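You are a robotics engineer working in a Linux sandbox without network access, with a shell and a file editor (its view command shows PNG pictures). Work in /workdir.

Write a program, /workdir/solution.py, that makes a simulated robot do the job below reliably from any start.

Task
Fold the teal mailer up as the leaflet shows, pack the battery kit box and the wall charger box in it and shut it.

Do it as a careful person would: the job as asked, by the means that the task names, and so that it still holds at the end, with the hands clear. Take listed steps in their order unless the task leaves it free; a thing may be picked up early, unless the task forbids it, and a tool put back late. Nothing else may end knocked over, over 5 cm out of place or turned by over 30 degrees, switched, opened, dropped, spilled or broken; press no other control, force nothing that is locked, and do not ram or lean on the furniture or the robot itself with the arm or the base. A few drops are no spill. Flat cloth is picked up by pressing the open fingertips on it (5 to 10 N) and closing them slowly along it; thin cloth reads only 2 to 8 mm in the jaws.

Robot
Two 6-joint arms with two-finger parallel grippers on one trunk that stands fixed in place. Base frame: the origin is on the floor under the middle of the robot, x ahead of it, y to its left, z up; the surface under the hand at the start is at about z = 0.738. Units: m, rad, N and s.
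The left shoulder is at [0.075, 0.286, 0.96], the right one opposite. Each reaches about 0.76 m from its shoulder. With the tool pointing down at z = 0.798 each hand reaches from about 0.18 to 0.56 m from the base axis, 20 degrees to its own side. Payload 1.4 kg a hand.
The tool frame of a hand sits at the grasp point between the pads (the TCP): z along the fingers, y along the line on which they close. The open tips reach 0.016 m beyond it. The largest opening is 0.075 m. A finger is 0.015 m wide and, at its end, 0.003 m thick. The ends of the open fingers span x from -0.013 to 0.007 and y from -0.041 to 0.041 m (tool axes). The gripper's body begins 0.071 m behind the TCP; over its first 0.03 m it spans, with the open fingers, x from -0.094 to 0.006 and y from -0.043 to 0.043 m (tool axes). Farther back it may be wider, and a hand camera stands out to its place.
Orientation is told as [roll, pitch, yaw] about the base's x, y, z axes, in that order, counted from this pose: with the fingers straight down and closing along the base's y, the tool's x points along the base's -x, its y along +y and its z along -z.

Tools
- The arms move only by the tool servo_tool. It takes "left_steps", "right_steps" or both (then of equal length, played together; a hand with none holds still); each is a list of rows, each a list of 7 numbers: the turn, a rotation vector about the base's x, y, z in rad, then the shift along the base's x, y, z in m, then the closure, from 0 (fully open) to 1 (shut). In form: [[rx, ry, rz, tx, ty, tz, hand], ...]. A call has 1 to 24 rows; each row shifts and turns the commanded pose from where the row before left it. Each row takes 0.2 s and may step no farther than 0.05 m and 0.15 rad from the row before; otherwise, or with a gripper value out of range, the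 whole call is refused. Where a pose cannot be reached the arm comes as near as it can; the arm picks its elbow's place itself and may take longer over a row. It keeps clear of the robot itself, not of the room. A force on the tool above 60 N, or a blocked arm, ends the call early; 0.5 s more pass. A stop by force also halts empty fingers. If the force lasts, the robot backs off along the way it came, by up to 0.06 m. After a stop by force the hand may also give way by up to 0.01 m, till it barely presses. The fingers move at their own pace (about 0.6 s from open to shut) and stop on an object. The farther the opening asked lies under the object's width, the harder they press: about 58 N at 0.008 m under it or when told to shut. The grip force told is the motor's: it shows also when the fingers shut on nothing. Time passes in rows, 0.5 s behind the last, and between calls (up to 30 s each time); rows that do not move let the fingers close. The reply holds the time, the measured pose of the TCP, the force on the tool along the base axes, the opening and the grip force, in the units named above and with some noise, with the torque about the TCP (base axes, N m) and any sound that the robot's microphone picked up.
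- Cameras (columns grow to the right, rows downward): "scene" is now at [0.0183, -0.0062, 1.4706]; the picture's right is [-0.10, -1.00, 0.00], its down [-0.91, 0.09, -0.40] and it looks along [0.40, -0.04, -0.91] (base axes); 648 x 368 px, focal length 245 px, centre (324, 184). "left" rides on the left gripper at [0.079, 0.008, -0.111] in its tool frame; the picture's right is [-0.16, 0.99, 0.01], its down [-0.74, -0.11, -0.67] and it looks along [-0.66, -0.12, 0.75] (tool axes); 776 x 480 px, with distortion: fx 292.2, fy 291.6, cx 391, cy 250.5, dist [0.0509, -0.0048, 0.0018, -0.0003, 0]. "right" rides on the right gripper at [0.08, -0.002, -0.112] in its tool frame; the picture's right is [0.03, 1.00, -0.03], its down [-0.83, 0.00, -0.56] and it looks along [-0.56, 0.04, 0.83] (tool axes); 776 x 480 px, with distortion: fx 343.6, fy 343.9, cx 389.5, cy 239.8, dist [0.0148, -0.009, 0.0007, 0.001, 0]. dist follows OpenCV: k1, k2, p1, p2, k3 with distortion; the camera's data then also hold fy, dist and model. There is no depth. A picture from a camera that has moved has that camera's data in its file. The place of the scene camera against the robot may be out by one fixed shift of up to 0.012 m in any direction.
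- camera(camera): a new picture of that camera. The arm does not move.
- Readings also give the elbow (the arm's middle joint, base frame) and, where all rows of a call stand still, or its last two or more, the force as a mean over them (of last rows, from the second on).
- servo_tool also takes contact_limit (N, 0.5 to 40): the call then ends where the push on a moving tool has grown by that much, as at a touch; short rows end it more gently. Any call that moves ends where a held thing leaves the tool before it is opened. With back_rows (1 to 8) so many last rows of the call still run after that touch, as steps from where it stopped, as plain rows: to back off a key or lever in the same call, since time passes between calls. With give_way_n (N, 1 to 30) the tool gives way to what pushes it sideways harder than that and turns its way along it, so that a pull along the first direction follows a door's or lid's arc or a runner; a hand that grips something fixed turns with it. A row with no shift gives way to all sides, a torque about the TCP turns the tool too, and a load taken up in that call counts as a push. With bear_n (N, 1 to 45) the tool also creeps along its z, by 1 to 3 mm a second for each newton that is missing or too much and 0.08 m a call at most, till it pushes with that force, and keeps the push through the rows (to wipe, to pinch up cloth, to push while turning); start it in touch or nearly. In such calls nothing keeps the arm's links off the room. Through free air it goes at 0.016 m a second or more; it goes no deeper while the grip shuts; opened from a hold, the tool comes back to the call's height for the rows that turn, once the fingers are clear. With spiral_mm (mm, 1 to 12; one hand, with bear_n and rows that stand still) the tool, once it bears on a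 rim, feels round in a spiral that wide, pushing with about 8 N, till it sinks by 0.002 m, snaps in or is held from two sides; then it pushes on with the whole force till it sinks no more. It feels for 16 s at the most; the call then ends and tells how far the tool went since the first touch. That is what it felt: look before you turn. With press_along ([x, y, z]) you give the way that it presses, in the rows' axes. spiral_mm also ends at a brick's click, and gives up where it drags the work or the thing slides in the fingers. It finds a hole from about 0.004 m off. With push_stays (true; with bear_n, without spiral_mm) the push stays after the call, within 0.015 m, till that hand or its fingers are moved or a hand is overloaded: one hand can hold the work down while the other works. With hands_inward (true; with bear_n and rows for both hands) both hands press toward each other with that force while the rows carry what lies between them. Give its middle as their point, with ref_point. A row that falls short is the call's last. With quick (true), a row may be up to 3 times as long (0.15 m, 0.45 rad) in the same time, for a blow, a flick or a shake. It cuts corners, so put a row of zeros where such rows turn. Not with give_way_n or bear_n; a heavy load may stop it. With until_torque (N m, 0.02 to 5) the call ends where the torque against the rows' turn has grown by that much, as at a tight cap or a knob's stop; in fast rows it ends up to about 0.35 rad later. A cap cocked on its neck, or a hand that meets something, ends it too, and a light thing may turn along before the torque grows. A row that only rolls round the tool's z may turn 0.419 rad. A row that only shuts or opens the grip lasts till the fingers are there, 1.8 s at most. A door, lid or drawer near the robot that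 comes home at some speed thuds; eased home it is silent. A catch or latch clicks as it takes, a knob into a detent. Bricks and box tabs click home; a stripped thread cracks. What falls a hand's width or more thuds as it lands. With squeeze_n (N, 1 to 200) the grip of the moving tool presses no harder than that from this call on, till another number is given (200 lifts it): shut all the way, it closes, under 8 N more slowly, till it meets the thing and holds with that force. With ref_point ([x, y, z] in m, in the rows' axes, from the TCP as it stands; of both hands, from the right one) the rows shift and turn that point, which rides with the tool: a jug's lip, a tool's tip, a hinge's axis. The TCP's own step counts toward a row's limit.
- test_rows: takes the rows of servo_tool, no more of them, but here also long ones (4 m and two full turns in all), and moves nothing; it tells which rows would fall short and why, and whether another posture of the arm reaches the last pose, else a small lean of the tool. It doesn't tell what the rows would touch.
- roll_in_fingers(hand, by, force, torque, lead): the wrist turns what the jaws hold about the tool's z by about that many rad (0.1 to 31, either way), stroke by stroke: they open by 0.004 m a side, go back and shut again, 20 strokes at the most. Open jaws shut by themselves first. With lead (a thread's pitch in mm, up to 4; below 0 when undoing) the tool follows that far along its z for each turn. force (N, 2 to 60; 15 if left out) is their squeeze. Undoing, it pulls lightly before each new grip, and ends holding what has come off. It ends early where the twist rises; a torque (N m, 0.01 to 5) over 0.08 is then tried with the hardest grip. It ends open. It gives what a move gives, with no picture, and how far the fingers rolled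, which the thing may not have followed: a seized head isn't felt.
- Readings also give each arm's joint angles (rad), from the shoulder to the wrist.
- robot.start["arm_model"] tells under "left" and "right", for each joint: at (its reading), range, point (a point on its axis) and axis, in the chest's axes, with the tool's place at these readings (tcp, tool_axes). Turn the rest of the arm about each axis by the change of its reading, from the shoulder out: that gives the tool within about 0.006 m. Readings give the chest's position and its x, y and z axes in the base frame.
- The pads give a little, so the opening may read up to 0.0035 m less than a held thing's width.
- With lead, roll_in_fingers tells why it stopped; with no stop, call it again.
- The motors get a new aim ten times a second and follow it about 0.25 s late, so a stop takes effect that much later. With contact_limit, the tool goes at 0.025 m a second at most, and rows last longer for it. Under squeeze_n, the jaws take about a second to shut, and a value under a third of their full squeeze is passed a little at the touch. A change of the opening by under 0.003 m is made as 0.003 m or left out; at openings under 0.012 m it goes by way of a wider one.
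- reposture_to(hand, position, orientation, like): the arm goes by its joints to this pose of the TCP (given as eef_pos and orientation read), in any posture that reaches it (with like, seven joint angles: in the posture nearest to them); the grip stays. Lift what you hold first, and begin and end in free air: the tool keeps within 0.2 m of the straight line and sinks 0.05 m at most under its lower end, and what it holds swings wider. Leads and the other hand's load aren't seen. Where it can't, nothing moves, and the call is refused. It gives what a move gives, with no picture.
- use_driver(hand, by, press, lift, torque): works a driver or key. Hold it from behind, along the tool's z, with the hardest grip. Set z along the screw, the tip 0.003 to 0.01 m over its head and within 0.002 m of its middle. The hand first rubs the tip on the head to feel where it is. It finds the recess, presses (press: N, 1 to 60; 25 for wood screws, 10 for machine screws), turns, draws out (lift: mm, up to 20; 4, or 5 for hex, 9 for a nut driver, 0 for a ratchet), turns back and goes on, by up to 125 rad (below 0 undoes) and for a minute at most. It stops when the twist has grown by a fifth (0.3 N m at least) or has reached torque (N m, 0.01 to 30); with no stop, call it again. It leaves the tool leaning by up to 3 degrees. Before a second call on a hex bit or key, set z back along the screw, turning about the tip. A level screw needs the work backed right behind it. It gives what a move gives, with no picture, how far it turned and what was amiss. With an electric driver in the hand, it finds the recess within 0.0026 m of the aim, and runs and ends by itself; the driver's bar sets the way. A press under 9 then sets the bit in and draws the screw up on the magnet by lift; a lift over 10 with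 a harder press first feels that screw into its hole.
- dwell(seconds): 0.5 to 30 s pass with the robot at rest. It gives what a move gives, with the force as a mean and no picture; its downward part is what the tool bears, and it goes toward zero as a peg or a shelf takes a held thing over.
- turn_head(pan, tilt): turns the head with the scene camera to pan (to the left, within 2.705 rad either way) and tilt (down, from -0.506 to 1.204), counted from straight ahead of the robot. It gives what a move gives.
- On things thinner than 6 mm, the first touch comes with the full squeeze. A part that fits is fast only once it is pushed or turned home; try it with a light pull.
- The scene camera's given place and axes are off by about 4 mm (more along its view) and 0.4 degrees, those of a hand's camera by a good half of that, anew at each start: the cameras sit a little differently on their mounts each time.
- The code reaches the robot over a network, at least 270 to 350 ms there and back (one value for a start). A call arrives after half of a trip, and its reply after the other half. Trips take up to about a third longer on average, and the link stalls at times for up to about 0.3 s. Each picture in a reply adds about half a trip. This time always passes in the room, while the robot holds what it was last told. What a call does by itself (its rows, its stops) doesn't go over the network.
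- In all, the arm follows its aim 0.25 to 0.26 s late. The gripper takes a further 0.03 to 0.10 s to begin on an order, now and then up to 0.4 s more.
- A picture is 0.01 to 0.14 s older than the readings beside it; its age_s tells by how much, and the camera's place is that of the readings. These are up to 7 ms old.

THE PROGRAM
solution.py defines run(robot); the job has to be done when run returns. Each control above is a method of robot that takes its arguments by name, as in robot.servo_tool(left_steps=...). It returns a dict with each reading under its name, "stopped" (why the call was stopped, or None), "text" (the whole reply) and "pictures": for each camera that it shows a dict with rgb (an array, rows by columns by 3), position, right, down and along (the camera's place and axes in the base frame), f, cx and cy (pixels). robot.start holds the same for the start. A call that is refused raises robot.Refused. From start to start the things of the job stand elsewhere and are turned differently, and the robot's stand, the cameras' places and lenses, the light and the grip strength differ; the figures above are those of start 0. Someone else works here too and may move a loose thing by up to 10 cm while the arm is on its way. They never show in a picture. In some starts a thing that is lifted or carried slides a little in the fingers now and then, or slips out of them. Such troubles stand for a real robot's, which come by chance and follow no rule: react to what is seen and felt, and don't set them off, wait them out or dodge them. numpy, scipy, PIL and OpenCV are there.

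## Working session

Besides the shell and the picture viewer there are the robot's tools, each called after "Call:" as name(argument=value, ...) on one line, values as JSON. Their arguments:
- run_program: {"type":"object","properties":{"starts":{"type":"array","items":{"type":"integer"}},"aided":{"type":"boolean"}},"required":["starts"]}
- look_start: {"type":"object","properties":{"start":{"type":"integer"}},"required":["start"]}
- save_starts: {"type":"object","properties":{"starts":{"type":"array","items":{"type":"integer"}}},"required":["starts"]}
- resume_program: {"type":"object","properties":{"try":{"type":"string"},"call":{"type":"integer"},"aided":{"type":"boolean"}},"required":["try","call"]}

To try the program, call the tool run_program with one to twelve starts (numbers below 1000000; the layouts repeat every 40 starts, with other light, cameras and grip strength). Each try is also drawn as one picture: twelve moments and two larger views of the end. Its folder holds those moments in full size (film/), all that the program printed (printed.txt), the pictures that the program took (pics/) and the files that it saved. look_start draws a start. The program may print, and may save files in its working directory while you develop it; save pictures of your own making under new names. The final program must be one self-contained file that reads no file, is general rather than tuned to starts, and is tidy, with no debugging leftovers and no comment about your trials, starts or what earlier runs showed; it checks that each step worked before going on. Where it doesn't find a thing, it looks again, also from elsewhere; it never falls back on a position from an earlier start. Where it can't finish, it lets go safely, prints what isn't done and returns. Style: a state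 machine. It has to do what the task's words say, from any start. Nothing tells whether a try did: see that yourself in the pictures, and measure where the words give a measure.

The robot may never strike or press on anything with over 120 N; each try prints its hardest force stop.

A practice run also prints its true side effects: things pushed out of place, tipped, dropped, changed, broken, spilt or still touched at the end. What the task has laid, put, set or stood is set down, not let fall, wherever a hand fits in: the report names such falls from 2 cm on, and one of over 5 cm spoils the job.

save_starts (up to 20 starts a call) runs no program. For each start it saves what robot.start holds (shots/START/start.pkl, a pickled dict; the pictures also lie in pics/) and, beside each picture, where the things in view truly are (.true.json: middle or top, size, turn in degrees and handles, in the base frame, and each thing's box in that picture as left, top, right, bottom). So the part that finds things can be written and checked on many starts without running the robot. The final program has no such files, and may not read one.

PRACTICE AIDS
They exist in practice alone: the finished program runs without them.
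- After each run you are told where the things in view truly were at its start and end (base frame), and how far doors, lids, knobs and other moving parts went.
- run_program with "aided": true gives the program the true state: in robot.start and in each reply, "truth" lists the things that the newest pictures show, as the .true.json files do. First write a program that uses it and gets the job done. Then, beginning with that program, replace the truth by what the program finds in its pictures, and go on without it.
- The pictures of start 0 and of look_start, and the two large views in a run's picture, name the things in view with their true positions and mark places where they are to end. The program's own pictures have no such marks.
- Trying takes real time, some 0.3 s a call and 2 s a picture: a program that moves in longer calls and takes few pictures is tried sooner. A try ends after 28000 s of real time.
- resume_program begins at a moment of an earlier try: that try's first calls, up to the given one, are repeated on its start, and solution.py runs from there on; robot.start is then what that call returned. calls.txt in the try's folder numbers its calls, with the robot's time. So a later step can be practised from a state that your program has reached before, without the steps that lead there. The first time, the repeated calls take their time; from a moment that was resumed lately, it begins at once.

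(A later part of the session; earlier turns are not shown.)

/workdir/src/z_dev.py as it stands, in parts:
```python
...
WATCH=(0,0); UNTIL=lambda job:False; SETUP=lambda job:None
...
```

```bash
cd /workdir && cat src/e_rig.py src/g_plan.py src/z_dev.py
```

```text
# ---------------------------------------------------------------- the robot as a whole

class Trouble(Exception):
    """A step did not work out."""


def attitude(heading, tilt=0.0, roll=0.0):
    """A hand's turn, in degrees: its body lies towards the heading from its tips; tilt swings the tips that way."""
    return rotv(heading * DEG * EZ) @ rotv(roll * DEG * EX) @ rotv(-tilt * DEG * EY) @ TOOL_DOWN


@dataclass
class Stop:
    """A pose of the fingertips on a path, the opening (mm) and push (N) there, and what the mailer does then."""
    pose: np.ndarray
    opening: float = 0.0
    force: tuple = (0.0, 0.0, 0.0)
    mailer: Mailer = None
    touch: tuple = ()
    clasp: tuple = ()
    speed: float = 0.08
    pause: int = 0
    exact: bool = False
    ratchet: bool = False
    held: bool = True
    at: tuple = (0.0, 0.0, 0.0)

    def shifted(self, by, **changes):
        return replace(self, pose=pose(by) @ self.pose, **changes)

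    def rows_from(self, last):
        shift, turn = gap(last.pose, self.pose)
        return 1 + int(max(np.linalg.norm(shift) / (0.2 * self.speed), np.linalg.norm(turn) / min(0.1, 1.5 * self.speed),
                           np.linalg.norm(np.subtract(self.force, last.force)) / 4,
                           abs(self.opening - last.opening) / 8 * (self.speed < 0.07)))


class Rig:
    """Moves the fingertips to true poses and takes pictures."""

    def __init__(self, robot):
        self.robot = robot
        self.arms = {hand: Arm(robot.start, hand) for hand in HANDS}
        self.scene_fix = np.eye(4)
        self.clicks = 0

    def call(self, name, **arguments):
        try:
            reply = getattr(self.robot, name)(**arguments)
        except self.robot.Refused as refusal:
            raise Trouble(f"a call was refused: {refusal}") from refusal
        for arm in self.arms.values():
            arm.take(reply)
        self.clicks += sum(line.count("click") for line in reply["text"].split("\n") if line.startswith("heard"))
        return reply

    def look(self, name):
        view = View(name, self.robot.camera(camera=name)["pictures"][name])
        if name == "scene":
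            view.pose = view.pose @ self.scene_fix
        else:
            arm = self.arms[name]
            arm.q = arm.solve_read(view.pose @ inv(arm.mount), arm.q)
            view.pose = arm.true_camera(arm.q, arm.way)
            doubt = np.interp(len(arm.sightings), [0, 1, 5, 7], [6, 3.5, 2.5, 1])
            view.cov = np.diag(np.repeat([0.003, 0.012], 3) * doubt) ** 2
        for hand, arm in self.arms.items():
            balls = arm.balls(arm.q, arm.width / MM)
            view.hide(np.vstack([balls[:2 * len(FINGER) + 25], balls[-6:]]) if hand == name else balls)
        return view

    def send(self, aims, **options):
        """Send one call's worth of aims. Gives how many are done, and why the call was cut short if it was."""
        rows, ends = {hand: [] for hand in aims}, [0]
        count = len(next(iter(aims.values())))
        for k in range(int(np.ceil(count / np.ceil(count / 22)))):
            gaps = {hand: gap(self.arms[hand].aim, aims[hand][k][0]) for hand in aims}
            pieces = 1 + int(max(max(np.linalg.norm(shift) / 0.048, np.linalg.norm(turn) / 0.145)
                                 for shift, turn in gaps.values()))
            if k and ends[-1] + pieces > 24:
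                break
            ends.append(ends[-1] + pieces)
            for hand, (shift, turn) in gaps.items():
                self.arms[hand].aim, opening = aims[hand][k]
                rows[hand] += [np.r_[turn / pieces, shift / pieces, np.clip(1 - opening / WIDE, 0, 1)].tolist()] * pieces
        reply = self.call("servo_tool", **{hand + "_steps": rows[hand] for hand in aims}, **options)
        why = reply["stopped"] or next((line for line in reply["text"].split("\n") if "out of reach" in line), None)
        if not why:
            return len(ends) - 1, None
        for hand in HANDS if reply["stopped"] else aims:
            self.arms[hand].aim, self.arms[hand].aim_known = read_pose(reply, hand), False
        row = re.search(r"row (\d+)", why)
        return int(np.searchsorted(ends, int(row[1]) if row else 1)) - 1, why

    def play(self, aims, **options):
        """Go through lists of aims. Card that slips from the fingers, or a row a little short, is no reason to stop."""
        hitches, carrying = 0, any(self.arms[hand].cargo for hand in aims)
        while any(aims.values()):
            done, why = self.send(aims, **options)
            if why:
                hitches += 1
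                short = re.search(r"short by ([\d.]+) m", why)
                done += bool(short)
                if hitches > 8 or not (float(short[1]) < 0.05 if short else "left the tool" in why and not carrying):
                    raise Trouble(why)
            aims = {hand: rest[done:] for hand, rest in aims.items()}

    def fix_aim(self, hand):
        """After a call that was cut short, tell the robot the hand's aim anew."""
        arm = self.arms[hand]
        turn = Rotation.from_matrix(arm.aim[:3, :3] @ TOOL_DOWN).as_euler("xyz")
        if arm.aim_known:
            return
        with suppress(Trouble):
            self.call("reposture_to", hand=hand, position=arm.aim[:3, 3].tolist(), orientation=turn.tolist(),
                      like=np.insert(arm.aim_q, 2, 0).tolist())
            arm.aim_known = True

    def move(self, paths, **options):
        """Lead the fingertips along straight lines through stops; the hands pass their k-th stops together."""
        arms = {hand: self.arms[hand] for hand in paths}
        last = {hand: Stop(arm.goal, arm.opening, arm.push) for hand, arm in arms.items()}
        rows, first = {hand: [] for hand in paths}, {hand: arm.opening for hand, arm in arms.items()}
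        for stops in zip(*paths.values()):
            stops = dict(zip(paths, stops))
            count = max(stops[hand].rows_from(last[hand]) for hand in paths)
            for hand, arm in arms.items():
                a, b = last[hand], stops[hand]
                arm.push_at = b.at
                for u in np.arange(1, count + 1) / count:
                    arm.push = (1 - u) * np.asarray(a.force) + u * np.asarray(b.force)
                    arm.opening = (1 - u) * a.opening + u * b.opening
                    rows[hand].append(arm.row_to(arm.solve(blend(a.pose, b.pose, u), arm.goal_q)[0]))
                rows[hand] += [arm.row_to(arm.goal_q)] * max(stop.pause for stop in stops.values())
            last = stops
        if any(opening != first[hand] for hand in paths for _, opening in rows[hand]):
            # The fingers answer about a row sooner than the arm.
            for hand in paths:
                aims, openings = zip(*rows[hand])
                rows[hand] = list(zip(aims + aims[-1:], (first[hand],) + openings))
        self.play(rows, **options)

    def settle(self, hands, within=0.0012, tries=3):
        """Trim the aims until the fingertips rest where they should."""
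        for _ in range(tries):
            rows = {}
            for hand in hands:
                arm = self.arms[hand]
                if np.linalg.norm(gap(arm.tip, arm.goal)[0]) > within:
                    goal = arm.goal_q
                    short = goal - arm.q
                    arm.trim += 0.8 * short * (short * arm.way > 0)
                    arm.trim += 0.5 * short * (short * arm.way <= 0)
                    arm.goal_q = goal - short * (np.abs(short) > 0.002)
                    rows[hand] = [arm.row_to(goal)]
            if not rows:
                return
            self.play(rows)

    def press_on(self, hand, within=0.001, tries=4):
        """Push harder until the fingertips have got as far as they should against what resists them."""
        arm = self.arms[hand]
        way = unit(arm.push)
        for _ in range(tries):
            short = gap(arm.tip, arm.goal)[0] @ way
            if short < within:
                return
            stiffness = 1 / (way @ arm.compliance() @ way)
            self.move({hand: [Stop(arm.goal, arm.opening, arm.push + min(3.0, 0.3 + stiffness * short) * way)]})

    def slide(self, paths):
        """Drag what the hands hold along these stops, and pull harder at the end until it has come all the way."""
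        arms = {hand: self.arms[hand] for hand in paths}
        offsets = {hand: gap(arm.tip, arm.goal)[0] for hand, arm in arms.items()}
        self.move(paths)
        for _ in range(4):
            shorts = {hand: (gap(arm.tip, arm.goal)[0] - offsets[hand]) * [1, 1, 0] for hand, arm in arms.items()}
            if max(map(np.linalg.norm, shorts.values())) < 0.004:
                return
            self.move({hand: [Stop(arm.goal, arm.opening, arm.push + np.clip(
                0.8 * np.linalg.solve(arm.compliance(), shorts[hand]), -4, 4), pause=1)] for hand, arm in arms.items()})

    def ratchet(self, hand, stop):
        """Squeeze again and again until the doubled wall is as thin as it should be."""
        arm, stop = self.arms[hand], replace(stop, speed=0.08)
        for _ in range(8):
            if arm.width > 0.0105:
                self.move({hand: [replace(stop, opening=arm.width / MM + 7, pause=1), stop]})

    def relax(self):
        """Give up all pushing and let the arms rest where they are."""
        for arm in self.arms.values():
            arm.push, arm.trim, arm.goal_q = np.zeros(3), np.zeros(6), arm.q
            if not arm.cargo and arm.width > 0.001:
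                arm.opening = min(WIDE, arm.width / MM + 12)
        self.play({hand: [arm.row_to(arm.q)] * 2 for hand, arm in self.arms.items()}, squeeze_n=200)

    def open_to(self, hand, opening, **options):
        if opening != self.arms[hand].opening:
            self.arms[hand].opening = opening
            self.play({hand: [(self.arms[hand].aim, opening)]}, **options)

    def swing(self, routes):
        """Go by the joints through these lists of joint angles, all hands in the same time."""
        ways, lengths = {}, {}
        for hand, route in routes.items():
            arm = self.arms[hand]
            knots = [arm.goal_q, *route]
            ways[hand] = np.vstack([knots[0]] + [np.linspace(a, b, 9)[1:] for a, b in zip(knots, knots[1:])])
            poses = [arm.chain(q)[0] for q in ways[hand]]
            lengths[hand] = np.cumsum([0] + [max(np.linalg.norm(shift) / 0.04, np.linalg.norm(turn) / 0.13, 1e-6)
                                             for shift, turn in map(gap, poses, poses[1:])])
        sizes = np.r_[0.3, np.ones(int(max(length[-1] for length in lengths.values()))), 0.5, 0.2, 0.06]
        rows = {}
        for hand, length in lengths.items():
            arm, rows[hand] = self.arms[hand], []
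            for u in np.cumsum(sizes) / sizes.sum() * length[-1]:
                arm.trim *= 0.7
                rows[hand].append(arm.row_to(np.array([np.interp(u, length, joint) for joint in ways[hand].T])))
        self.play(rows)
        for hand in routes:
            self.arms[hand].learn_lag()


# ---------------------------------------------------------------- keeping clear

FROM_TIP = np.hypot(*fingers(0)[:, [0, 2]].T)
COARSE = np.r_[0:len(FROM_TIP):3, -60:0]


class Picks:
    """Hands out a motion's free figures: each its usual value, moved within its range by the next deviation."""

    def __init__(self, deviations=()):
        self.deviations = deviations
        self.values = []

    def __call__(self, usual, spread):
        k = len(self.values)
        self.values.append(usual + spread * np.tanh(self.deviations[k] if k < len(self.deviations) else 0))
        return self.values[-1]


@dataclass
class Path:
    hand: str
    stops: list
    joints: list
    bodies: list
    lacks: np.ndarray
    values: list


class Planner:
    """Fits motions to the arms' reach and to the room that there is, and finds the ways between them."""

    def __init__(self, arms):
        self.arms = arms
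        self.table = 0.74
        self.things = {}
        self.random = np.random.default_rng(0)

    def bodies(self, hand, q=None, opening=None, push=(0, 0, 0), at=(0, 0, 0)):
        """An arm where it truly is, and where the robot's own check for collisions has it."""
        arm = self.arms[hand]
        if q is None:
            q, opening, push = arm.goal_q, arm.opening, arm.push
        return arm.balls(q, opening), arm.balls(q, opening, push, at)

    @staticmethod
    def lack_between(one, other):
        return 0.019 - min(ball_gap(a[COARSE], b[COARSE]) for a, b in zip(one, other))

    def lacks(self, bodies, mailer, touch=(), clasp=()):
        """How much room is lacking towards the mailer, the table, the robot's deck and the other things."""
        balls = bodies[0]
        depth = np.r_[FROM_TIP, np.full(len(balls) - len(FROM_TIP), 0.1)]
        free = 0.004 + 0.08 * np.minimum(depth, 0.1)
        near = np.minimum(free, 0.3 * (depth - 0.04))
        wanted = np.array([near - (name in clasp) if name in touch else free for name in NAMES + ["table"]])
        lack = wanted - np.vstack([mailer.gaps(balls), balls[:, 2] - balls[:, 3] - self.table])
        return np.array([lack[:-1].max(), lack[-1].max(), max(0.012 - deck_gap(balls), 0.024 - deck_gap(bodies[1])),
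                         max((-thing.gap(balls + np.outer(free, [0, 0, 0, 1]))
                              for name, thing in self.things.items() if name not in touch), default=-1)])

    def trace(self, hand, motion, deviations=(), old=None, only=None):
        """The path for these deviations; with an old path, only some of its stops are worked out anew."""
        arm, picks = self.arms[hand], Picks(deviations)
        stops = motion(picks, hand)
        found = list(zip(old.joints, old.bodies, old.lacks)) if old else [None] * len(stops)
        for k in only if old else range(len(stops)):
            stop = stops[k]
            q, beyond = arm.reach(stop.pose)
            bodies = self.bodies(hand, q, stop.opening, stop.force, stop.at)
            found[k] = q, bodies, np.r_[beyond, self.lacks(bodies, stop.mailer, stop.touch, stop.clasp)]
        joints, bodies, lacks = zip(*found)
        return Path(hand, stops, joints, bodies, np.array(lacks), picks.values)

    def lacks_of(self, paths, only=None):
        """All lacks of the paths, the last being those of the still hand at each stop of the moving one."""
        work, holder = paths[0], paths[-1]
        now = self.bodies(OTHER[work.hand])
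        still = holder.bodies[-1] if paths[1:] else now
        paired = paths[1:] and len(work.stops) == len(holder.stops)
        between = np.full(len(work.stops), -1.0)
        for k in range(len(work.stops)) if only is None else only:
            stop = work.stops[k]
            between[k] = (self.lack_between(work.bodies[k], holder.bodies[k] if paired else still if stop.held else now)
                          + 0.002 * np.hypot(*stop.force[:2]))
            if paths[1:] and stop.held and not paired:
                between[k] = max(between[k], self.lacks(still, stop.mailer, holder.stops[-1].touch)[0])
        return np.concatenate([path.lacks.ravel() for path in paths] + [between])

    def fit(self, motions, scatter=0.0, rounds=8):
        """Paths for a motion of one hand or of each; the first moves while the second stays at its end.

        Gives the paths, the largest lack of room or reach in m, and a cost."""
        def traced(x):
            paths = [self.trace(*motion, x[owner == k]) for k, motion in enumerate(motions.items())]
            return paths, self.lacks_of(paths)

        def misfit(x, lacks):
            return np.r_[np.maximum(lacks, 0) / 0.0015, x]

        counts = []
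        for hand, motion in motions.items():
            motion(picks := Picks(), hand)
            counts.append(len(picks.values))
        owner = np.repeat(range(len(counts)), counts)
        x = self.random.normal(0, scatter, len(owner))
        paths, lacks = traced(x)
        for _ in range(rounds):
            if lacks.max() < 0.001:
                break
            now, slopes = misfit(x, lacks), []
            pairs = np.flatnonzero(lacks[-len(paths[0].stops):] > -0.001)
            for k, step in zip(owner, 0.05 * np.eye(len(x))):
                path, near = paths[k], list(paths)
                only = {*np.flatnonzero(path.lacks.max(1) > -0.001), *np.minimum(pairs, len(path.stops) - 1), len(path.stops) - 1}
                near[k] = self.trace(path.hand, motions[path.hand], (x + step)[owner == k], path, only)
                slopes.append((misfit(x + step, self.lacks_of(near, pairs)) - now) / 0.05)
            slopes = np.array(slopes)
            for damping in (0.3, 3, 20, 150):
                step = np.clip(np.linalg.solve(slopes @ slopes.T + damping * np.eye(len(x)), -slopes @ now), -0.7, 0.7)
                tried = traced(x + step)
                if np.linalg.norm(misfit(x + step, tried[1])) < 0.99 * np.linalg.norm(now):
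                    x, (paths, lacks) = x + step, tried
                    break
            else:
                break
        return paths, lacks.max(), np.linalg.norm(misfit(x, lacks))

    def route(self, hand, goal, opening, mailer):
        """Joint angles to pass through on the way to the goal, or None."""
        arm, other = self.arms[hand], self.bodies(OTHER[hand])

        def bodies(q):
            balls, aimed = self.bodies(hand, q, opening)
            if arm.cargo:
                balls = np.vstack([carry(arm.true_tcp(q, arm.way) @ TIP, arm.cargo.balls()), balls])
            return balls, aimed

        def lack(bodies):
            return max(self.lacks(bodies, mailer).max(), self.lack_between(bodies, other))

        def span(a, b):
            return np.linalg.norm((a - b) * [0.45, 0.45, 0.4, 0.25, 0.2, 0.1])

        def clear(a, b):
            steps, centres = np.linspace(a, b, 2 + int(span(a, b) / 0.012)), {}
            for k in sorted(range(len(steps)), key=lambda k: -k % 4):
                there = bodies(steps[k])
                if lack(there) > max(-0.012, *(slack - 0.15 * span(steps[k], end) for end, slack in ends)):
                    return False
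                centres[k] = there[0][sure, :3]
            return not any(mailer.pierced(centres[k - 1], centres[k]) for k in range(1, len(steps)))

        nodes = [arm.goal_q, goal]
        ends = [(q, max(lack(bodies(q)), 0) + 0.003) for q in nodes]
        sure = np.all([mailer.gaps(bodies(q)[0]).min(0) > 0 for q in nodes], 0)
        if self.lack_between(self.bodies(hand, goal, opening), other) > 0.01:
            return None
        for q in nodes[:2]:
            tips = arm.true_tcp(q, arm.way) @ TIP
            for up, back, out in ((0.05, 0, 0), (0, 0.05, 0), (0.1, 0.02, 0), (0.02, 0.1, 0), (0.06, 0.03, 0.1),
                                  (0.17, 0.03, 0), (0.12, 0.03, 0.2)):
                nodes.append(arm.solve(pose([0, SIDE[hand] * out, up]) @ tips @ pose([0, 0, -back]), q, margin=0.15)[0])
        nodes.append(arm.rest)
        nodes += [np.clip(nodes[k % len(nodes)] + self.random.normal(0, 0.25, 6), arm.low + 0.15, arm.high - 0.15)
                  for k in range(34)]
        queue, reached = [(0, 0, [0])], set()
        while queue:
            _, length, way = heapq.heappop(queue)
            if way[-1] in reached or (way[1:] and not clear(nodes[way[-2]], nodes[way[-1]])):
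                continue
            if way[-1] == 1:
                return [nodes[k] for k in way[1:]]
            reached.add(way[-1])
            for k in set(range(len(nodes))) - reached:
                further = length + span(nodes[way[-1]], nodes[k]) + 0.01
                heapq.heappush(queue, (further + 1.3 * span(nodes[k], goal), further, way + [k]))
        return None

import pickle, time, os, traceback, glob, hashlib
np.set_printoptions(precision=1, suppress=True, linewidth=200)
TRUE={n:'teal mailer '+{'front':'front wall','back':'back wall','flap':'tuck flap'}.get(n,n.replace('wing','lid wing').replace('outer','outer wall').replace('inner','inner wall').replace('top','wall top')) for n in PANELS if n!='base'}
SHORT={n:{'lid':'lid','flap':'flap'}.get(n,''.join(w[0] if w in HANDS else w[0].upper() for w in n.split())) for n in TRUE}
def log(*a,end='\n'):
    with open('log.txt','a') as f: f.write(' '.join(map(str,a))+end)
def key_of(r): return hashlib.md5(repr([r.get(k) for k in ('left_eef_pos','right_eef_pos','left_joint angles','right_joint angles','left_force')]).encode()).hexdigest()[:8]
class Spy:
    def __init__(s, robot, n=0):
        s.r=robot; s.n=n; s.start=robot.start; s.Refused=robot.Refused; s.truth={}; s.note(robot.start); s.last=robot.start; s.t=0
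    def note(s, r):
        for t in r.get('truth') or []: s.truth[t['name']]=t; t['n']=s.n
        s.t=r.get('time_s',0)
    def __getattr__(s, name):
        f=getattr(s.r,name)
        def g(**k):
            s.n+=1; r=f(**k); s.last=r
            if name=='camera': s.note(r)
            for l in r['text'].split('\n'):
                if not any(l.startswith(p) for p in ('left_','right_','time_s','chest','head pan','left joints','right joints','taken','stops so far')): log('   [%d] %s'%(s.n,l[:110]))
            return r
        return g
def plain(o):
    if isinstance(o,Spy): return None
    if isinstance(o,Counter): return o
    if isinstance(o,dict): return {k:plain(v) for k,v in o.items()}
    if isinstance(o,list): return [plain(v) for v in o]
    if isinstance(o,View): return ('__view__',o.name,dict(rgb=o.rgb,f=o.focal[0],fy=o.focal[1],cx=o.centre[0]+.5,cy=o.centre[1]+.5,dist=o.dist,position=o.pose[:3,3],right=o.pose[:3,0],down=o.pose[:3,1],along=o.pose[:3,2]),o.cov,np.packbits(o.free))
    if type(o).__name__ in ('Job','Rig','Arm','Planner','Mailer','Carton','Table'): return ('__obj__',type(o).__name__,plain(o.__dict__))
    return o
def rich(o):
    if isinstance(o,Counter): return o
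    if isinstance(o,dict): return {k:rich(v) for k,v in o.items()}
    if isinstance(o,list): return [rich(v) for v in o]
    if isinstance(o,tuple) and o and isinstance(o[0],str):
        if o[0]=='__obj__':
            c=globals()[o[1]]; x=c.__new__(c); x.__dict__.update(rich(o[2])); return Mailer(x.place,x.angles) if c is Mailer else x
        if o[0]=='__view__':
            v=View(o[1],o[2]); v.cov=o[3]; v.free=np.unpackbits(o[4])[:v.free.size].reshape(v.free.shape); return v
    return o
def load(path,robot=None):
    n,st=pickle.load(open(path,'rb')); job=rich(st)
    job.arms=job.planner.arms=job.rig.arms; job.things=job.planner.things
    job.rig.robot=Spy(robot,n) if robot else None
    return job
def ck(run,n=None): return load(sorted(glob.glob('/workdir/runs/%s/ck_%s_*.pkl'%(run+'*'*(len(run)==3),'*' if n is None else '%04d'%n)))[-1])
def fm(v,k=1000,p=0): return ','.join('%.*f'%(p,x*k) for x in v)
def told(paths): return ' '.join("%s%s%s"%(p.hand[0], str(np.round(p.values).astype(int).tolist()).replace(' ',''), " ".join("%s%d@%d" % (n, l.max() / MM, l.argmax()) for n, l in zip("RMTDO", p.lacks.T) if l.max() > 0.003)) for p in paths)
def hook(cls,name):
    def deco(f):
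        old=getattr(cls,name); setattr(cls,name,lambda *a,**k:f(old,*a,**k))
    return deco
def instrument(job):
    S=job.rig.robot; G=globals(); G['print']=log; tr=track_mailer
    def track(views,states):
        t0=time.process_time(); seen=tr(views,states); before,expected=states[0],states[-1]; m=seen.mailer; T={n:S.truth[t]['now'] for n,t in TRUE.items() if t in S.truth and S.truth[t]['n']>S.n-3}
        pickle.dump(plain(dict(views=views,states=list(states),true=T)),open('sight_%04d.pkl'%S.n,'wb'))
        log(' %d saw %.2f'%(S.n,seen.share()),'@%s/%.1f'%(fm(m.place[:2,3]),m.heading/DEG) if np.linalg.norm((spot_of(m)-spot_of(before))*[1,1,.1])>.003 else '','tilt%.1f'%(np.arccos(m.place[2,2])/DEG) if m.place[2,2]<.9997 else '',
            *['%s=%.0f%s'%(SHORT[n],a,'(%.0f)'%T[n] if abs(T.get(n,a)-a)>3 else '') for n,a in m.angles.items() if abs(a-before.angles[n])>4 or abs(a-expected.angles[n])>8 or abs(T.get(n,a)-a)>6],'%.0fs'%(time.process_time()-t0))
        return seen
    G['track_mailer']=track
    @hook(Worker,'plan')
    def _(old,s,*c,**k):
        t=time.process_time(); name=next(iter(c[0].values())).func.__name__; lim=k.pop('limit',None); p=old(s,*c,limit=9,**k); l=s.planner.lacks_of(p); b=l[-len(p[0].stops):]
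        if name not in ('watch','look_at','shift_carton') or l.max()>0.004: log('%d PLAN'%S.n,name,told(p),'B%d@%d'%(b.max()/MM,b.argmax()) if b.max()>.003 else '','%.0fs'%(time.process_time()-t))
        if l.max()>(lim or old.__kwdefaults__['limit']): raise Trouble("there is no room for a motion")
        return p
    @hook(Rig,'move')
    def _(old,s,paths,**k):
        if STEP and WATCH[0]<=S.n<WATCH[1] and len(next(iter(paths.values())))>1:
            for i in range(len(next(iter(paths.values())))): s.move({h:p[i:i+1] for h,p in paths.items()},**k)
            return
        try: old(s,paths,**k)
        finally:
            B=inv(job.mailer.lying().place)
            with open('moves.txt','a') as f: f.write('%d'%S.n+''.join(' |%s %s e%s F%s p%s w%.1f q%.2f'%(h[0],fm((B@a.tip)[:3,3]),fm(B[:3,:3]@gap(a.goal,a.tip)[0],p=1),fm(B[:3,:3]@a.force,1),fm(B[:3,:3]@a.push,1),a.width*1000,a.q[2]) for h,a in s.arms.items() if h in paths or np.any(a.push))+'\n')
        if WATCH[0]<=S.n<WATCH[1]:
            for c in WATCH[2:]: s.look(c)
            log('   %d true'%S.n,*['%s=%.0f'%(SHORT[n],S.truth[t]['now']) for n,t in TRUE.items() if t in S.truth and S.truth[t]['n']>S.n-3 and abs(S.truth[t]['now']-job.mailer.angles[n])>3])
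    @hook(Worker,'spot_cartons')
    def _(old,s,*a):
        was=dict(s.things); r=old(s,*a)
        for c in s.cartons:
            if c.name not in was or np.linalg.norm(gap(c.place,was[c.name].place)[0])>0.006 or abs(np.sin(c.heading-was[c.name].heading))>0.1: log('  box',c.name[0],fm(c.place[:2,3]),'%.0f'%(c.heading/DEG),'was %s %.0f'%(fm(was[c.name].place[:2,3]),was[c.name].heading/DEG) if c.name in was else '')
        return r
    @hook(Arm,'calibrate')
    def _(old,s,*a): s.fit=old(s,*a)
    @hook(Worker,'calibrate')
    def _(old,s):
        old(s); log('cal',*[np.round(a.fit,1) for a in s.arms.values()])
WATCH=(0,0); UNTIL=lambda job:False; SETUP=lambda job:None
def run(robot):
    if robot.start.get('time_s',9)>1:
        f=glob.glob('/workdir/runs/%s/ck_%04d*.pkl'%FROM) or glob.glob('/workdir/runs/%s*/ck_%04d*.pkl'%FROM)
        job=load(f[-1],robot); log('resumed',f[-1])
    else: job=Job(Spy(robot))
    instrument(job); S=job.rig.robot; saved=S.n; SETUP(job); t0=time.time(); r0=job.tries['recovering']
    try:
        while job.state!='done' and not UNTIL(job) and job.tries['recovering']<r0+MOST:
            job.step()
            if S.n>saved:
                saved=S.n; pickle.dump((S.n,plain(job)),open('ck_%04d_.pkl'%S.n,'wb'))
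    except Exception: log(traceback.format_exc()[-900:])
    log('END',job.state,S.n,'real %.0f cpu %.0f'%(time.time()-t0,time.process_time()))
MOST=4; STEP=False
```

```bash
cd /workdir && cat src/d_blank.py src/f_track.py; cat runs/076_start2/log.txt | tail -60 | cut -c1-220
```

```text
# ---------------------------------------------------------------- the mailer

HALF_CARD = 1.5 * MM


def mailer_panels():
    """Name: parent, a point of the crease, the way out from it and the outline, all on the flat blank in mm."""
    def strip(x0, x1, y):
        return [(x0, -y), (x1, -y), (x1, y), (x0, y)]

    flap = [(265.4, 91), (306, 91), (314, 89), (321, 84.5), (326, 78), (327, 70)]
    panels = {"base": (None, (0, 0), (1, 0), strip(-66.4, 66.4, 108.2)),
              "front": ("base", (-66.4, 0), (-1, 0), strip(-135.5, -66.4, 104.9)),
              "back": ("base", (66.4, 0), (1, 0), strip(66.4, 135.6, 104.9)),
              "lid": ("back", (135.6, 0), (1, 0), strip(135.6, 265.4, 96.9)),
              "flap": ("lid", (265.4, 0), (1, 0), flap + [(x, -y) for x, y in flap[::-1]])}
    ear = [(70, 104.9), (133.3, 104.9), (131, 141), (117.7, 166.4), (74, 166.4), (70.8, 163)]
    wing = [(138, 96.9), (140, 107), (145, 117), (152, 127), (163, 137), (176, 146.5), (192, 156), (238, 156),
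            (257, 96.9)]
    for side, s in SIDE.items():
        for name, parent, x, y, outline in (
                ("front ear", "front", -66.4, 104.9, [(-x, y) for x, y in ear]),
                ("back ear", "back", 66.4, 104.9, ear),
                ("wing", "lid", 135.6, 96.9, wing),
                ("outer", "base", 0, 108.2, [(-67.5, 108.2), (67.5, 108.2), (67.5, 177.3), (-67.5, 177.3)]),
                ("top", side + " outer", 0, 177.3, [(-63.5, 177.3), (63.5, 177.3), (63.2, 184.1), (-63.2, 184.1)]),
                ("inner", side + " top", 0, 184.1, [(-63.2, 184.1), (63.2, 184.1), (60.5, 250.3), (-60.5, 250.3)])):
            panels[f"{side} {name}"] = (parent, (x, s * y), (0, s), [(u, s * v) for u, v in outline])
    return panels


class Panel:
    def __init__(self, parent, crease, out, outline):
        self.parent = parent
        self.crease = np.r_[crease, 0] * MM
        self.out = np.r_[out, 0.0]
        self.axis = cross(self.out, EZ)
        corners = np.c_[outline, np.zeros(len(outline))] * MM
        if cross(corners, np.roll(corners, -1, 0))[:, 2].sum() < 0:
            corners = corners[::-1]
        self.corners = corners
        self.normals = cross(unit(np.roll(corners, -1, 0) - corners), EZ)
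        self.sides = np.resize(np.c_[self.normals[:, :2], -(self.normals * corners).sum(1)], (12, 3))


PANELS = {name: Panel(*data) for name, data in mailer_panels().items()}
NAMES = list(PANELS)
SIDES = np.array([panel.sides for panel in PANELS.values()])


class Mailer:
    """The pose of the mailer's base and the angle of each crease in degrees."""

    def __init__(self, place, angles=None):
        self.place = place
        self.angles = dict.fromkeys(NAMES[1:], 0.0) | (angles or {})
        self.frames = {"base": place}
        for name, angle in self.angles.items():
            panel = PANELS[name]
            turn = rotv(angle * DEG * panel.axis)
            self.frames[name] = self.frames[panel.parent] @ pose(panel.crease - turn @ panel.crease, turn)
        self.stack = np.array(list(self.frames.values()))
        self.heading = np.arctan2(-place[0, 1], place[1, 1])
        self.tilt = np.arccos(min(place[2, 2], 1)) / DEG
        self.level = rotv(self.heading * EZ)
        self.hinge = apply(place, PANELS["back"].crease)

    def bent(self, angles):
        return Mailer(self.place, self.angles | angles)

    def at(self, x, y, heading):
        return Mailer(flat_pose(x, y, self.place[2, 3], heading), self.angles)

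    def latched(self, side):
        return self.angles[side + " outer"] > 80 and self.angles[side + " top"] + self.angles[side + " inner"] > 160

    def turned(self, angle):
        return Mailer(pose(self.place[:3, 3], rotv(angle * EZ) @ self.place[:3, :3]), self.angles)

    def lying(self, tilt=0.0):
        """The mailer turned about the back wall's crease until its base lies on the table, or is tipped by so much."""
        return Mailer(pose(self.hinge, self.level @ rotv(tilt * DEG * EY)) @ pose(-PANELS["back"].crease), self.angles)

    def tipped(self, angle):
        """The mailer with its back wall on the table and its base turned up."""
        return self.bent({"back": angle}).lying(angle)

    def point(self, name, x, y, z=0.0):
        """Where the point of a panel is now that lies at x, y, z (mm) on the flat blank."""
        return apply(self.frames[name], np.array([x, y, z]) * MM)

    def vector(self, name, x, y, z):
        return self.frames[name][:3, :3] @ [x, y, z]

    def locate(self, points):
        """For each panel and point: how far it lies beyond the outline, and how high over the middle of the card."""
        local = (points - self.stack[:, None, :3, 3]) @ self.stack[:, :3, :3]
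        beyond = (SIDES[..., :2] @ local[..., :2].transpose(0, 2, 1) + SIDES[..., 2:]).max(1)
        return np.maximum(beyond, 0), local[..., 2]

    def hits(self, eye, points):
        """For each panel and point: how far behind the point the ray from the eye meets the panel, if it does."""
        start, local = ((p - self.stack[:, None, :3, 3]) @ self.stack[:, :3, :3] for p in (eye, points))
        share = start[..., 2] / (start[..., 2] - local[..., 2] + 1e-12)
        met = start[..., :2] + share[..., None] * (local - start)[..., :2]
        inside = (SIDES[..., :2] @ met.transpose(0, 2, 1) + SIDES[..., 2:]).max(1) < 0
        return np.where(inside & (share > 0), (share - 1) * np.linalg.norm(points - eye, axis=1), np.inf)

    def pierced(self, starts, ends):
        """Does any of these straight lines pass through the card?"""
        (a, first), (b, second) = self.locate(starts), self.locate(ends)
        return bool(((a + b == 0) & (first * second < 0)).any())

    def gaps(self, balls):
        beyond, height = self.locate(balls[:, :3])
        return np.hypot(beyond, np.maximum(np.abs(height) - HALF_CARD, 0)) - balls[:, 3]


CARTONS = {"battery kit box": (0.104, 0.052, 0.018), "wall charger box": (0.082, 0.046, 0.026)}


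@dataclass
class Carton:
    """A box to be packed: the pose of the middle of its underside, with x along its length, and its size."""
    name: str
    place: np.ndarray
    size: np.ndarray

    @property
    def heading(self):
        return np.arctan2(self.place[1, 0], self.place[0, 0])

    def points(self, shares):
        return apply(self.place, np.multiply(shares, self.size))

    def facing(self, heading):
        """The same box with its x turned end for end if that is nearer to the heading."""
        return replace(self, place=self.place @ pose(rot=rotv(np.pi * (np.cos(self.heading - heading) < 0) * EZ)))

    def gap(self, balls):
        return block_gap(carry(inv(self.place), balls), self.size * [-0.5, -0.5, 0], self.size * [0.5, 0.5, 1])

    def balls(self):
        radius = self.size[2] / 2
        x, y = self.size[:2] / 2 - 0.7 * radius
        return carry(self.place, np.array([(u, v, radius, radius) for u in np.linspace(-x, x, 6) for v in (-y, 0, y)]))


# ---------------------------------------------------------------- following the mailer in pictures

def mailer_edges(step=6 * MM):
    """Points along the outlines of all panels, once for each face: panel, point, outward normal, face, is it cut?"""
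    flat, found = Mailer(np.eye(4)), []
    for k, (name, panel) in enumerate(PANELS.items()):
        joined = [j for j, other in enumerate(NAMES) if PANELS[other].parent == name or panel.parent == other]
        for a, b, normal in zip(panel.corners, np.roll(panel.corners, -1, 0), panel.normals):
            count = int(np.linalg.norm(b - a) / step)
            for point in a + np.outer((np.arange(count) + 0.5) / max(count, 1), b - a):
                cut = flat.locate(np.array([point + 0.5 * MM * normal]))[0][joined].min() > 0
                found += [(k, point, normal, face, cut) for face in (1, -1)]
    return [np.array(column) for column in zip(*found)]


def lineage(name):
    return [name, *lineage(PANELS[name].parent)] if name else []


EDGES = mailer_edges()
HANGS_ON = np.array([[crease in lineage(name) for crease in NAMES[1:]] for name in NAMES])


class Outline:
    """The points of a picture at which a mailer's teal should end, each with the direction in which it ends."""

    def __init__(self, view, camera, mailer, crease=None):
        chosen = HANGS_ON[EDGES[0], NAMES.index(crease) - 1] if crease else slice(None)
        panel, point, normal, face, cut = (column[chosen] for column in EDGES)
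        eye, turn = camera[:3, 3], mailer.stack[panel, :3, :3]
        point = np.einsum("nij,nj->ni", turn, point) + mailer.stack[panel, :3, 3]
        out, up = np.einsum("nij,nj->ni", turn, normal), turn[:, :, 2] * face[:, None]
        face_seen, rim_seen = dot(up, eye - point) > HALF_CARD, cut & (dot(out, eye - point) > 0)
        side = unit(cross(cross(out, up), eye - point))
        side *= np.sign(np.where(face_seen, dot(side, out), -dot(side, up)))[:, None]
        point = point + HALF_CARD * np.where(cut[:, None], up, side)
        pixel = (point - eye) @ camera[:3, 2] / view.focal[0]
        uv = view.project(point, camera)
        use = np.flatnonzero((face_seen | rim_seen) & (pixel > 1e-4) & view.shows(uv))
        inner, outer = (mailer.hits(eye, point[use] + way * pixel[use, None] * side[use]) for way in (-3, 3))
        ends = np.isinf(outer).all(0) | (rim_seen & (np.abs(dot(side, up)) * HALF_CARD > 0.35 * pixel))[use]
        ends &= np.isfinite(inner).any(0)
        nearest = np.minimum(inner, outer)
        nearest[panel[use], np.arange(len(use))] = np.inf
        use = use[ends & (nearest.min(0) > -0.002)]
        self.view, self.panel, self.point, self.pixel, self.uv = view, panel[use], point[use], pixel[use], uv[use]
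        flow = np.stack([view.project(self.point + MM * axis, camera) - self.uv for axis in np.eye(3)], -1) / MM
        self.across = unit(np.einsum("nij,nj->ni", flow, cross(out, up)[use]))[:, ::-1] * [-1, 1]
        self.across *= np.sign(dot(np.einsum("nij,nj->ni", flow, side[use]), self.across))[:, None]
        slope = np.einsum("ni,nij->nj", self.across, flow)
        pivots = np.array([apply(mailer.frames[name], PANELS[name].crease) for name in NAMES[1:]])
        axes = np.array([mailer.vector(name, *PANELS[name].axis) for name in NAMES[1:]])
        # How far each point moves across the outline with the mailer's pose and creases, and with the camera's pose.
        self.by_mailer = np.c_[slope, cross(self.point - mailer.hinge, slope) @ mailer.level,
                               dot(cross(self.point[:, None] - pivots, slope[:, None]), axes) * HANGS_ON[self.panel]]
        self.by_camera = -np.c_[slope @ camera[:3, :3], cross(self.point - eye, slope) @ camera[:3, :3]]

    def match(self, reach):
        """How far across, up to about reach pixels, the teal does end, and how clearly (0 to 1)."""
        if not len(self.uv):
            return np.zeros(0), np.zeros(0)
        view, reach = self.view, np.broadcast_to(reach, len(self.uv))[:, None]
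        steps = np.arange(-np.ceil(reach.max()) - 2, np.ceil(reach.max()) + 2.1, 0.5)
        line, steps = self.uv[:, None] + steps[:, None] * self.across[:, None], steps[4:-4]
        chroma, teal = sample(view.chroma, line), sample(view.teal, line)
        beyond = np.minimum(teal[:, 8:], teal[:, 5:-3])
        clear = np.clip((teal[:, :-8] - beyond - 0.06) / 0.12, 0, 1) * (teal[:, :-8] > 0.2)
        clear *= (np.abs(steps) <= reach) & view.shows(line[:, 8:])
        drop = (chroma[:, 3:-5] - chroma[:, 5:-3]) * clear
        best = (np.sqrt(np.maximum(drop, 0)) * np.exp(-0.3 * (steps / np.maximum(reach, 4)) ** 2)).argmax(1)
        near = np.clip(best[:, None] + np.arange(-3, 4), 0, len(steps) - 1)
        peak = np.take_along_axis(drop, near, 1)
        peak = np.maximum(peak - 0.5 * peak.max(1, keepdims=True), 1e-6)
        return (peak * steps[near]).sum(1) / peak.sum(1), clear[np.arange(len(best)), best]


def spread(shift, turn, crease, height=0.0005, tilt=0.002):
    """How far a guess of the mailer may be off: in place (m), in turn about its axes (rad) and at each crease (degrees)."""
    return np.r_[shift, shift, height, min(tilt, 0.002), tilt, turn, np.broadcast_to(crease, len(NAMES) - 1) * DEG]


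class Sighting:
    """The mailer and the poses of the cameras, fitted to some pictures."""

    def __init__(self, views, guess, doubt):
        self.views, self.mailer = views, guess
        self.cameras = [view.pose for view in views]
        prior = block_diag(np.diag(doubt ** 2), *(view.cov for view in views))
        self.slots = [slice(len(doubt) + 6 * k, len(doubt) + 6 * k + 6) for k in range(len(views))]
        x, stiffness = np.zeros(len(prior)), np.linalg.inv(prior)
        for share in (2.5, 1.5, 1, 0.6, 0.3, 0.15, 0, 0):
            outlines, slopes = self.outlines(), []
            for outline, slot in zip(outlines, self.slots):
                slopes.append(np.zeros((len(outline.uv), len(x))))
                slopes[-1][:, :len(doubt)], slopes[-1][:, slot] = outline.by_mailer, outline.by_camera
            reaches = [np.clip(share * np.sqrt(dot(slope @ prior, slope)), 2.5 + MM / outline.pixel, 70)
                       for slope, outline in zip(slopes, outlines)]
            found, clear = np.hstack([outline.match(reach) for outline, reach in zip(outlines, reaches)])
            noise = np.hypot(0.5, 0.6 * MM / np.concatenate([outline.pixel for outline in outlines]))
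            slopes, step = np.vstack(slopes), np.zeros(len(x))
            for wide in (1, 0.5, 0.25, 0.15, 0.15):
                scale = np.maximum(noise, wide * np.concatenate(reaches))
                weight = clear / (1 + ((found - slopes @ step) / scale) ** 2 / 2) ** 2 / (2 * scale) ** 2
                self.cov = np.linalg.inv(slopes.T @ (slopes * weight[:, None]) + stiffness)
                step = self.cov @ (slopes.T @ (weight * found) - stiffness @ x)
            x += step
            moved = pose(guess.hinge + x[:3], rotv(guess.level @ x[3:6])) @ pose(-guess.hinge)
            self.mailer = Mailer(moved @ guess.place, {name: guess.angles[name] + by / DEG for name, by in zip(NAMES[1:], x[6:])})
            self.cameras = [view.pose @ pose(x[slot][:3], rotv(x[slot][3:])) for view, slot in zip(views, self.slots)]
        self.fits = clear * (np.abs(found - slopes @ step) < 2.5 * noise)
        self.panels = np.concatenate([outline.panel for outline in outlines])
        self.counts = [part.sum() for part in np.split(self.fits, np.cumsum([len(o.uv) for o in outlines])[:-1])]
        self.score = (self.fits - 0.5).sum() - 0.5 * x @ stiffness @ x

    def outlines(self, mailer=None, crease=None):
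        return [Outline(view, camera, mailer or self.mailer, crease) for view, camera in zip(self.views, self.cameras)]

    def share(self, name=None, unseen=0):
        """The share of a panel's outline, or of all, that the pictures bear out."""
        fits = self.fits[self.panels == NAMES.index(name)] if name else self.fits
        return (fits.sum() + 3 * unseen) / (len(fits) + 3)

    def best_angle(self, crease):
        """The angle of one crease at which what hangs on it matches the pictures best."""
        def score(angle):
            total = 0
            for outline in self.outlines(self.mailer.bent({crease: angle}), crease):
                reach = 1.5 + 2.5 * DEG * np.abs(outline.by_mailer[:, 5 + NAMES.index(crease)])
                total += (outline.match(reach)[1] - 0.5).sum()
            return total - 0.03 * abs(angle - self.mailer.angles[crease])

        return max(range(0, 135, 5), key=score)


def search_mailer(view, guess):
    """The guess shifted and turned on the table to where its outline best matches the teal in the picture."""
    half, z = 72, guess.place[2, 3]
    teal = (view.from_above(view.teal, z) > 0.15).astype(np.float32)

    def matched(mailer):
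        outline, kernel = Outline(view, view.pose, mailer), np.zeros((2 * half + 1, 2 * half + 1), np.float32)
        for offset, sign in ((-3.5, 1), (-8, 1), (3.5, -2)):
            spots = view.on_level(outline.uv + offset * outline.across, z) - mailer.place[:3, 3]
            np.add.at(kernel, tuple(np.clip(np.round(spots[:, :2] / CELL), -half, half).astype(int).T + half), sign)
        _, score, _, (j, i) = cv2.minMaxLoc(cv2.matchTemplate(teal, kernel, cv2.TM_CCORR))
        return score / (len(outline.uv) + 1), Mailer(pose([*GRID[i + half, j + half], z], mailer.place[:3, :3]), mailer.angles)

    return max((matched(guess.turned(turn * DEG)) for turn in range(-180, 180, 3)), key=lambda found: found[0])[1]
resumed /workdir/runs/072_start2/ck_0139_.pkl
142 PLAN raise_front r[73,30,-23,-32] l[10,30,90,35,0]  1s
 161 saw 0.90 @415,106/10.1  F=10 B=23 1s
164 PLAN raise_front r[67,26,-37,-38] l[10,30,90,35,0]  1s
 182 saw 0.95 @413,106/9.8  F=47 1s
182 PLAN drag l[0,135,40,15,0] r[0,135,40,15,0]  0s
 197 saw 0.94 @422,66/3.7  1s
197 PLAN raise_back l[201,134,4,19,64,181,121,5,3,70] r[5,0,60,25,-22]  3s
 209 saw 0.96   B=44 1s
209 PLAN crease_back l[177,131,-12,28,75,149,93,-4,-16,71,148,86,18,-3,35]M6@11 r[0,200,86,36]  25s
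 227 saw 0.85   B=83 lid=8 lBE=-0(-14) rBE=0(-14) 1s
227 PLAN crease_front r[-32,106,29,-17,-27] l[36,94,73,38,-11]  4s
 243 saw 0.69   F=87 lFE=-2(-21) lBE=-1(-14) rFE=-1(-23) rBE=-1(-14) 1s
243 PLAN crease_back_ear l[83,-15,16,62,83,11,43,32,83,14,38,-15,19] r[0,200,85,35]  2s
 258 saw 0.77   B=71 lFE=-4(-21) lBE=82 rFE=-2(-23) rBE=-2(-14) 1s
258 PLAN twist_front_ear l[0,15] r[0,200,85,35]  0s
 276 saw 0.81   lFE=85 rFE=-2(-23) rBE=-4(-14) 1s
276 PLAN crease_back_ear r[83,3,5,52,83,6,36,30,83,48,35,-15,20] l[0,200,85,35]  0s
 291 saw 0.85   B=63 rFE=-3(-23) rBE=83 1s
291 PLAN crease_back l[190,131,22,31,69,152,94,7,9,76,148,86,12,-6,27]M5@3 r[0,202,87,37]  24s
 311 saw 0.82 @408,68/7.3  B=84 rFE=-4(-23) 1s
311 PLAN drag l[-7,139,37,27,3] r[-1,134,-7,21,8]  2s
 326 saw 0.82 @428,46/-0.2  B=79 rFE=-5(-23) 1s
326 PLAN twist_front_ear r[2,16] l[0,200,85,35]  0s
 344 saw 0.87   rFE=84 1s
344 PLAN stand_back r[195,126,11,10,64] l[0,200,85,35]  1s
 358 saw 0.86   B=84 0s
358 PLAN lift_side l[15,0] r[-13,35,40,28,9]  0s
 376 saw 0.86   lI=7 0s
376 PLAN fold_side l[12,18,32,55] r[-13,35,40,28,9]  1s
 395 saw 0.88   B=80 lO=6(10) lT=38(4) lI=49(81) 1s
395 PLAN stand_back l[194,128,8,12,65] r[0,200,85,35]  2s
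 411 saw 0.86   B=84 lT=38(4) lI=50(81) 0s
411 PLAN fold_side l[16,18,30,55]R4@3 T5@3 r[-13,35,40,28,9]  9s
 440 saw 0.85 @433,41/-3.7  F=77 B=73 lFE=80 lBE=78 lO=24 lT=54(35) lI=43(63) 1s
440 PLAN drag l[-12,34,42,25,11] r[-3,138,37,27,5]  1s
 451 saw 0.88 @425,54/-0.4  lT=54(35) lI=45(63) 0s
451 PLAN stand_back l[191,127,14,19,66] r[0,200,85,35]  2s
 467 saw 0.86   B=84 lO=15 lT=46(35) lI=44(63) 0s
467 PLAN stand_front l[-20,90,20,-22] r[0,200,85,35]  1s
 485 saw 0.85   F=88 lT=44(35) lI=47(63) 0s
485 PLAN fold_side l[8,18,31,55]M5@7 r[-13,35,41,28,10]  5s
   [495] stopped in row 18 (left hand): the held thing left the tool; the commanded pose is now the measured one
   [505] stopped in row 13 (left hand): the force on the tool passed its limit at 64 N (the readings are from after the
In state sides: stopped in row 13 (left hand): the force on the tool passed its limit at 64 N (the readings are from after the stop); the commanded pose is now the measured one
 511 saw 0.87 @451,24/-7.4  lFE=80(104) lBE=104 lO=43 lT=28(5) lI=57(79) 1s
 519 saw 0.81   lFE=100(104) lT=35(5) lI=48(79) 1s
519 PLAN drag l[-12,29,31,29,6] r[-6,139,40,28,4]  4s
 531 saw 0.82 @427,51/-0.6  B=79 lT=37(4) lI=47(78) 0s
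531 PLAN stand_back l[194,128,13,17,62] r[0,200,85,35]  1s
 547 saw 0.80   B=84 lFE=105 lT=38(4) lI=46(79) 0s
547 PLAN fold_side l[16,18,30,55]R16@2 T12@2 r[-13,34,38,27,10]  8s
In state sides: there is no room for a motion
 551 saw 0.81   lT=39(4) lI=46(79) 0s
 556 saw 0.80   lT=39(4) lI=45(79) 0s
END clear 556 real 1314 cpu 161
```

```bash
cd /workdir && awk '$1>=358 && $1<=396' runs/076_start2/moves.txt | cut -c1-200; cat exp/f0.py; cat mk.sh; cat > exp/w1.py <<'E'
MOST=1; WATCH=(376,520,'scene','left'); STEP=True
UNTIL=lambda job:job.rig.robot.n>380
E
sh mk.sh exp/w1.py 076_start2 376
```

```text
361 |r -16,-35,4 e-3.2,0.3,0.1 F-2,-1,21 p0,0,-18 w0.0 q1.85
364 |l -2,232,4 e-1.9,-0.5,0.2 F1,2,4 p0,0,0 w46.2 q2.10 |r -16,-35,4 e-3.3,0.1,-0.0 F0,-2,21 p0,0,-18 w0.0 q1.85
369 |l 5,252,20 e4.9,0.9,-0.2 F0,-0,-3 p0,0,0 w29.5 q2.06 |r -17,-35,4 e-3.9,-0.1,-0.4 F-0,-0,20 p0,0,-18 w0.0 q1.85
370 |r -13,-34,38 e-0.4,0.7,-1.2 F0,-1,-2 p0,0,0 w0.0 q1.82
379 |r -16,-35,4 e-3.2,-0.1,-0.3 F-1,-1,22 p0,0,-18 w0.0 q1.85
381 |l 10,259,12 e-2.4,-0.8,1.0 F-0,-0,1 p0,0,0 w0.0 q1.79 |r -16,-35,4 e-3.1,-0.2,-0.3 F-1,-1,22 p0,0,-18 w0.0 q1.85
385 |l 11,105,9 e-0.8,-0.4,-2.9 F-1,2,2 p0,0,-3 w2.0 q2.22 |r -18,-36,3 e-4.9,-0.9,-1.4 F-0,-1,22 p0,0,-18 w0.0 q1.84
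388 |l 17,107,97 e4.8,1.9,1.6 F-0,0,-1 p0,0,0 w44.2 q2.10 |r -18,-36,3 e-4.8,-0.9,-1.4 F-1,1,22 p0,0,-18 w0.0 q1.84
389 |r -12,-33,38 e1.2,2.3,-1.5 F0,-1,-2 p0,0,0 w0.0 q1.82
MOST=2
cat src/[a-y]_*.py src/z_dev.py $1 > solution.py; [ -n "$2" ] && echo "FROM=('$2',$3)" >> solution.py; python3 -m py_compile solution.py
```

Call:
resume_program(try="076_start2", call=376, aided=true)

```text
start 2: the program ran to its end; ended at 1022 s after 85 calls; force stops 0; side effects: none; picture: runs/077_start2/film.png
truly, at the start (base frame, m): teal mailer middle [0.398, 0.146, 0.751], turned -84.0 degrees; battery kit box middle [0.638, -0.102, 0.758], turned -115.0 degrees; teal mailer inside top [0.402, 0.147, 0.752], turned -84.0 degrees; wall charger box middle [0.327, -0.211, 0.763], turned 118.0 degrees; teal mailer front wall middle [0.298, 0.136, 0.751], turned to 0.0 degrees (shut 90.0, open 0.0); teal mailer left front ear middle [0.285, 0.27, 0.751], turned to -0.0 degrees (shut 90.0, open 0.0); teal mailer left outer wall middle [0.383, 0.288, 0.751], turned to 0.0 degrees (shut 90.0, open 0.0); teal mailer back wall middle [0.499, 0.156, 0.751], turned to -0.0 degrees (shut 90.0, open 0.0); teal mailer left wall top middle [0.38, 0.326, 0.751], turned to 0.0 degrees (shut 90.0, open 0.0); teal mailer left back ear middle [0.483, 0.291, 0.751], turned to 0.0 degrees (shut 90.0, open 0.0); teal mailer right front ear middle [0.313, 0.002, 0.751], turned to -0.0 degrees (shut 90.0, open 0.0); teal mailer left inner wall middle [0.376, 0.363, 0.751], turned to 0.0 degrees (shut 90.0, open 0.0); teal mailer right outer wall middle [0.413, 0.004, 0.751], turned to 0.0 degrees (shut 90.0, open 0.0); teal mailer right wall top middle [0.417, -0.034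, 0.751], turned to 0.0 degrees (shut 90.0, open 0.0); teal mailer right back ear middle [0.511, 0.022, 0.751], turned to 0.0 degrees (shut 90.0, open 0.0); teal mailer lid middle [0.598, 0.167, 0.751], turned to -0.0 degrees (shut 90.0, open 0.0)
truly, at the end (base frame, m): teal mailer middle [0.418, 0.05, 0.751], turned -91.0 degrees; battery kit box middle [0.378, -0.477, 0.758], turned 179.0 degrees; teal mailer inside top [0.422, 0.05, 0.752], turned -91.0 degrees; wall charger box middle [0.392, -0.376, 0.763], turned 0.0 degrees; teal mailer right lid wing middle [0.493, -0.073, 0.885], turned to 1.4 degrees (shut 90.0, open 0.0); teal mailer left lid wing middle [0.495, 0.173, 0.885], turned to 1.4 degrees (shut 90.0, open 0.0); teal mailer tuck flap middle [0.495, 0.05, 0.98], turned to 0.2 degrees (shut 90.0, open 0.0); teal mailer lid middle [0.494, 0.05, 0.884], turned to 7.2 degrees (shut 90.0, open 0.0); teal mailer left back ear middle [0.461, 0.159, 0.788], turned to 82.0 degrees (shut 90.0, open 0.0); teal mailer right back ear middle [0.459, -0.059, 0.788], turned to 81.7 degrees (shut 90.0, open 0.0); teal mailer left front ear middle [0.379, 0.159, 0.786], turned to 84.6 degrees (shut 90.0, open 0.0); teal mailer right front ear middle [0.378, -0.057, 0.787], turned to 84.7 degrees (shut 90.0, open 0.0); teal mailer left outer wall middle [0.419, 0.193, 0.751], turned to 0.0 degrees (shut 90.0, open 0.0); teal mailer right outer wall middle [0.417, -0.093, 0.751], turned to -0.0 degrees (shut 90.0, open 0.0); teal mailer left wall top middle [0.42, 0.231, 0.751], turned to 1.0 degrees (shut 90.0, open 0.0); teal mailer right wall top middle [0.417, -0.13, 0.751], turned to 0.7 degrees (shut 90.0, open 0.0)
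truly, parts that move: teal mailer front wall turns from 90 (shut) to 0 (open) degrees: 0 at the start, 0 to 152.6 on the way, 84.8 at the end; teal mailer left front ear turns from 90 (shut) to 0 (open) degrees: -0 at the start, -45.8 to 157.6 on the way, 84.6 at the end; teal mailer left outer wall turns from 90 (shut) to 0 (open) degrees: 0 at the start, -3.4 to 4.3 on the way, 0 at the end; teal mailer back wall turns from 90 (shut) to 0 (open) degrees: -0 at the start, -0 to 149.3 on the way, 82.3 at the end; teal mailer left wall top turns from 90 (shut) to 0 (open) degrees: 0 at the start, -0.4 to 5.5 on the way, 1 at the end; teal mailer left back ear turns from 90 (shut) to 0 (open) degrees: 0 at the start, -30.2 to 158.6 on the way, 82 at the end; teal mailer right front ear turns from 90 (shut) to 0 (open) degrees: -0 at the start, -49.3 to 157.7 on the way, 84.7 at the end; teal mailer left inner wall turns from 90 (shut) to 0 (open) degrees: 0 at the start, -0.1 to 5.6 on the way, 2.7 at the end
```

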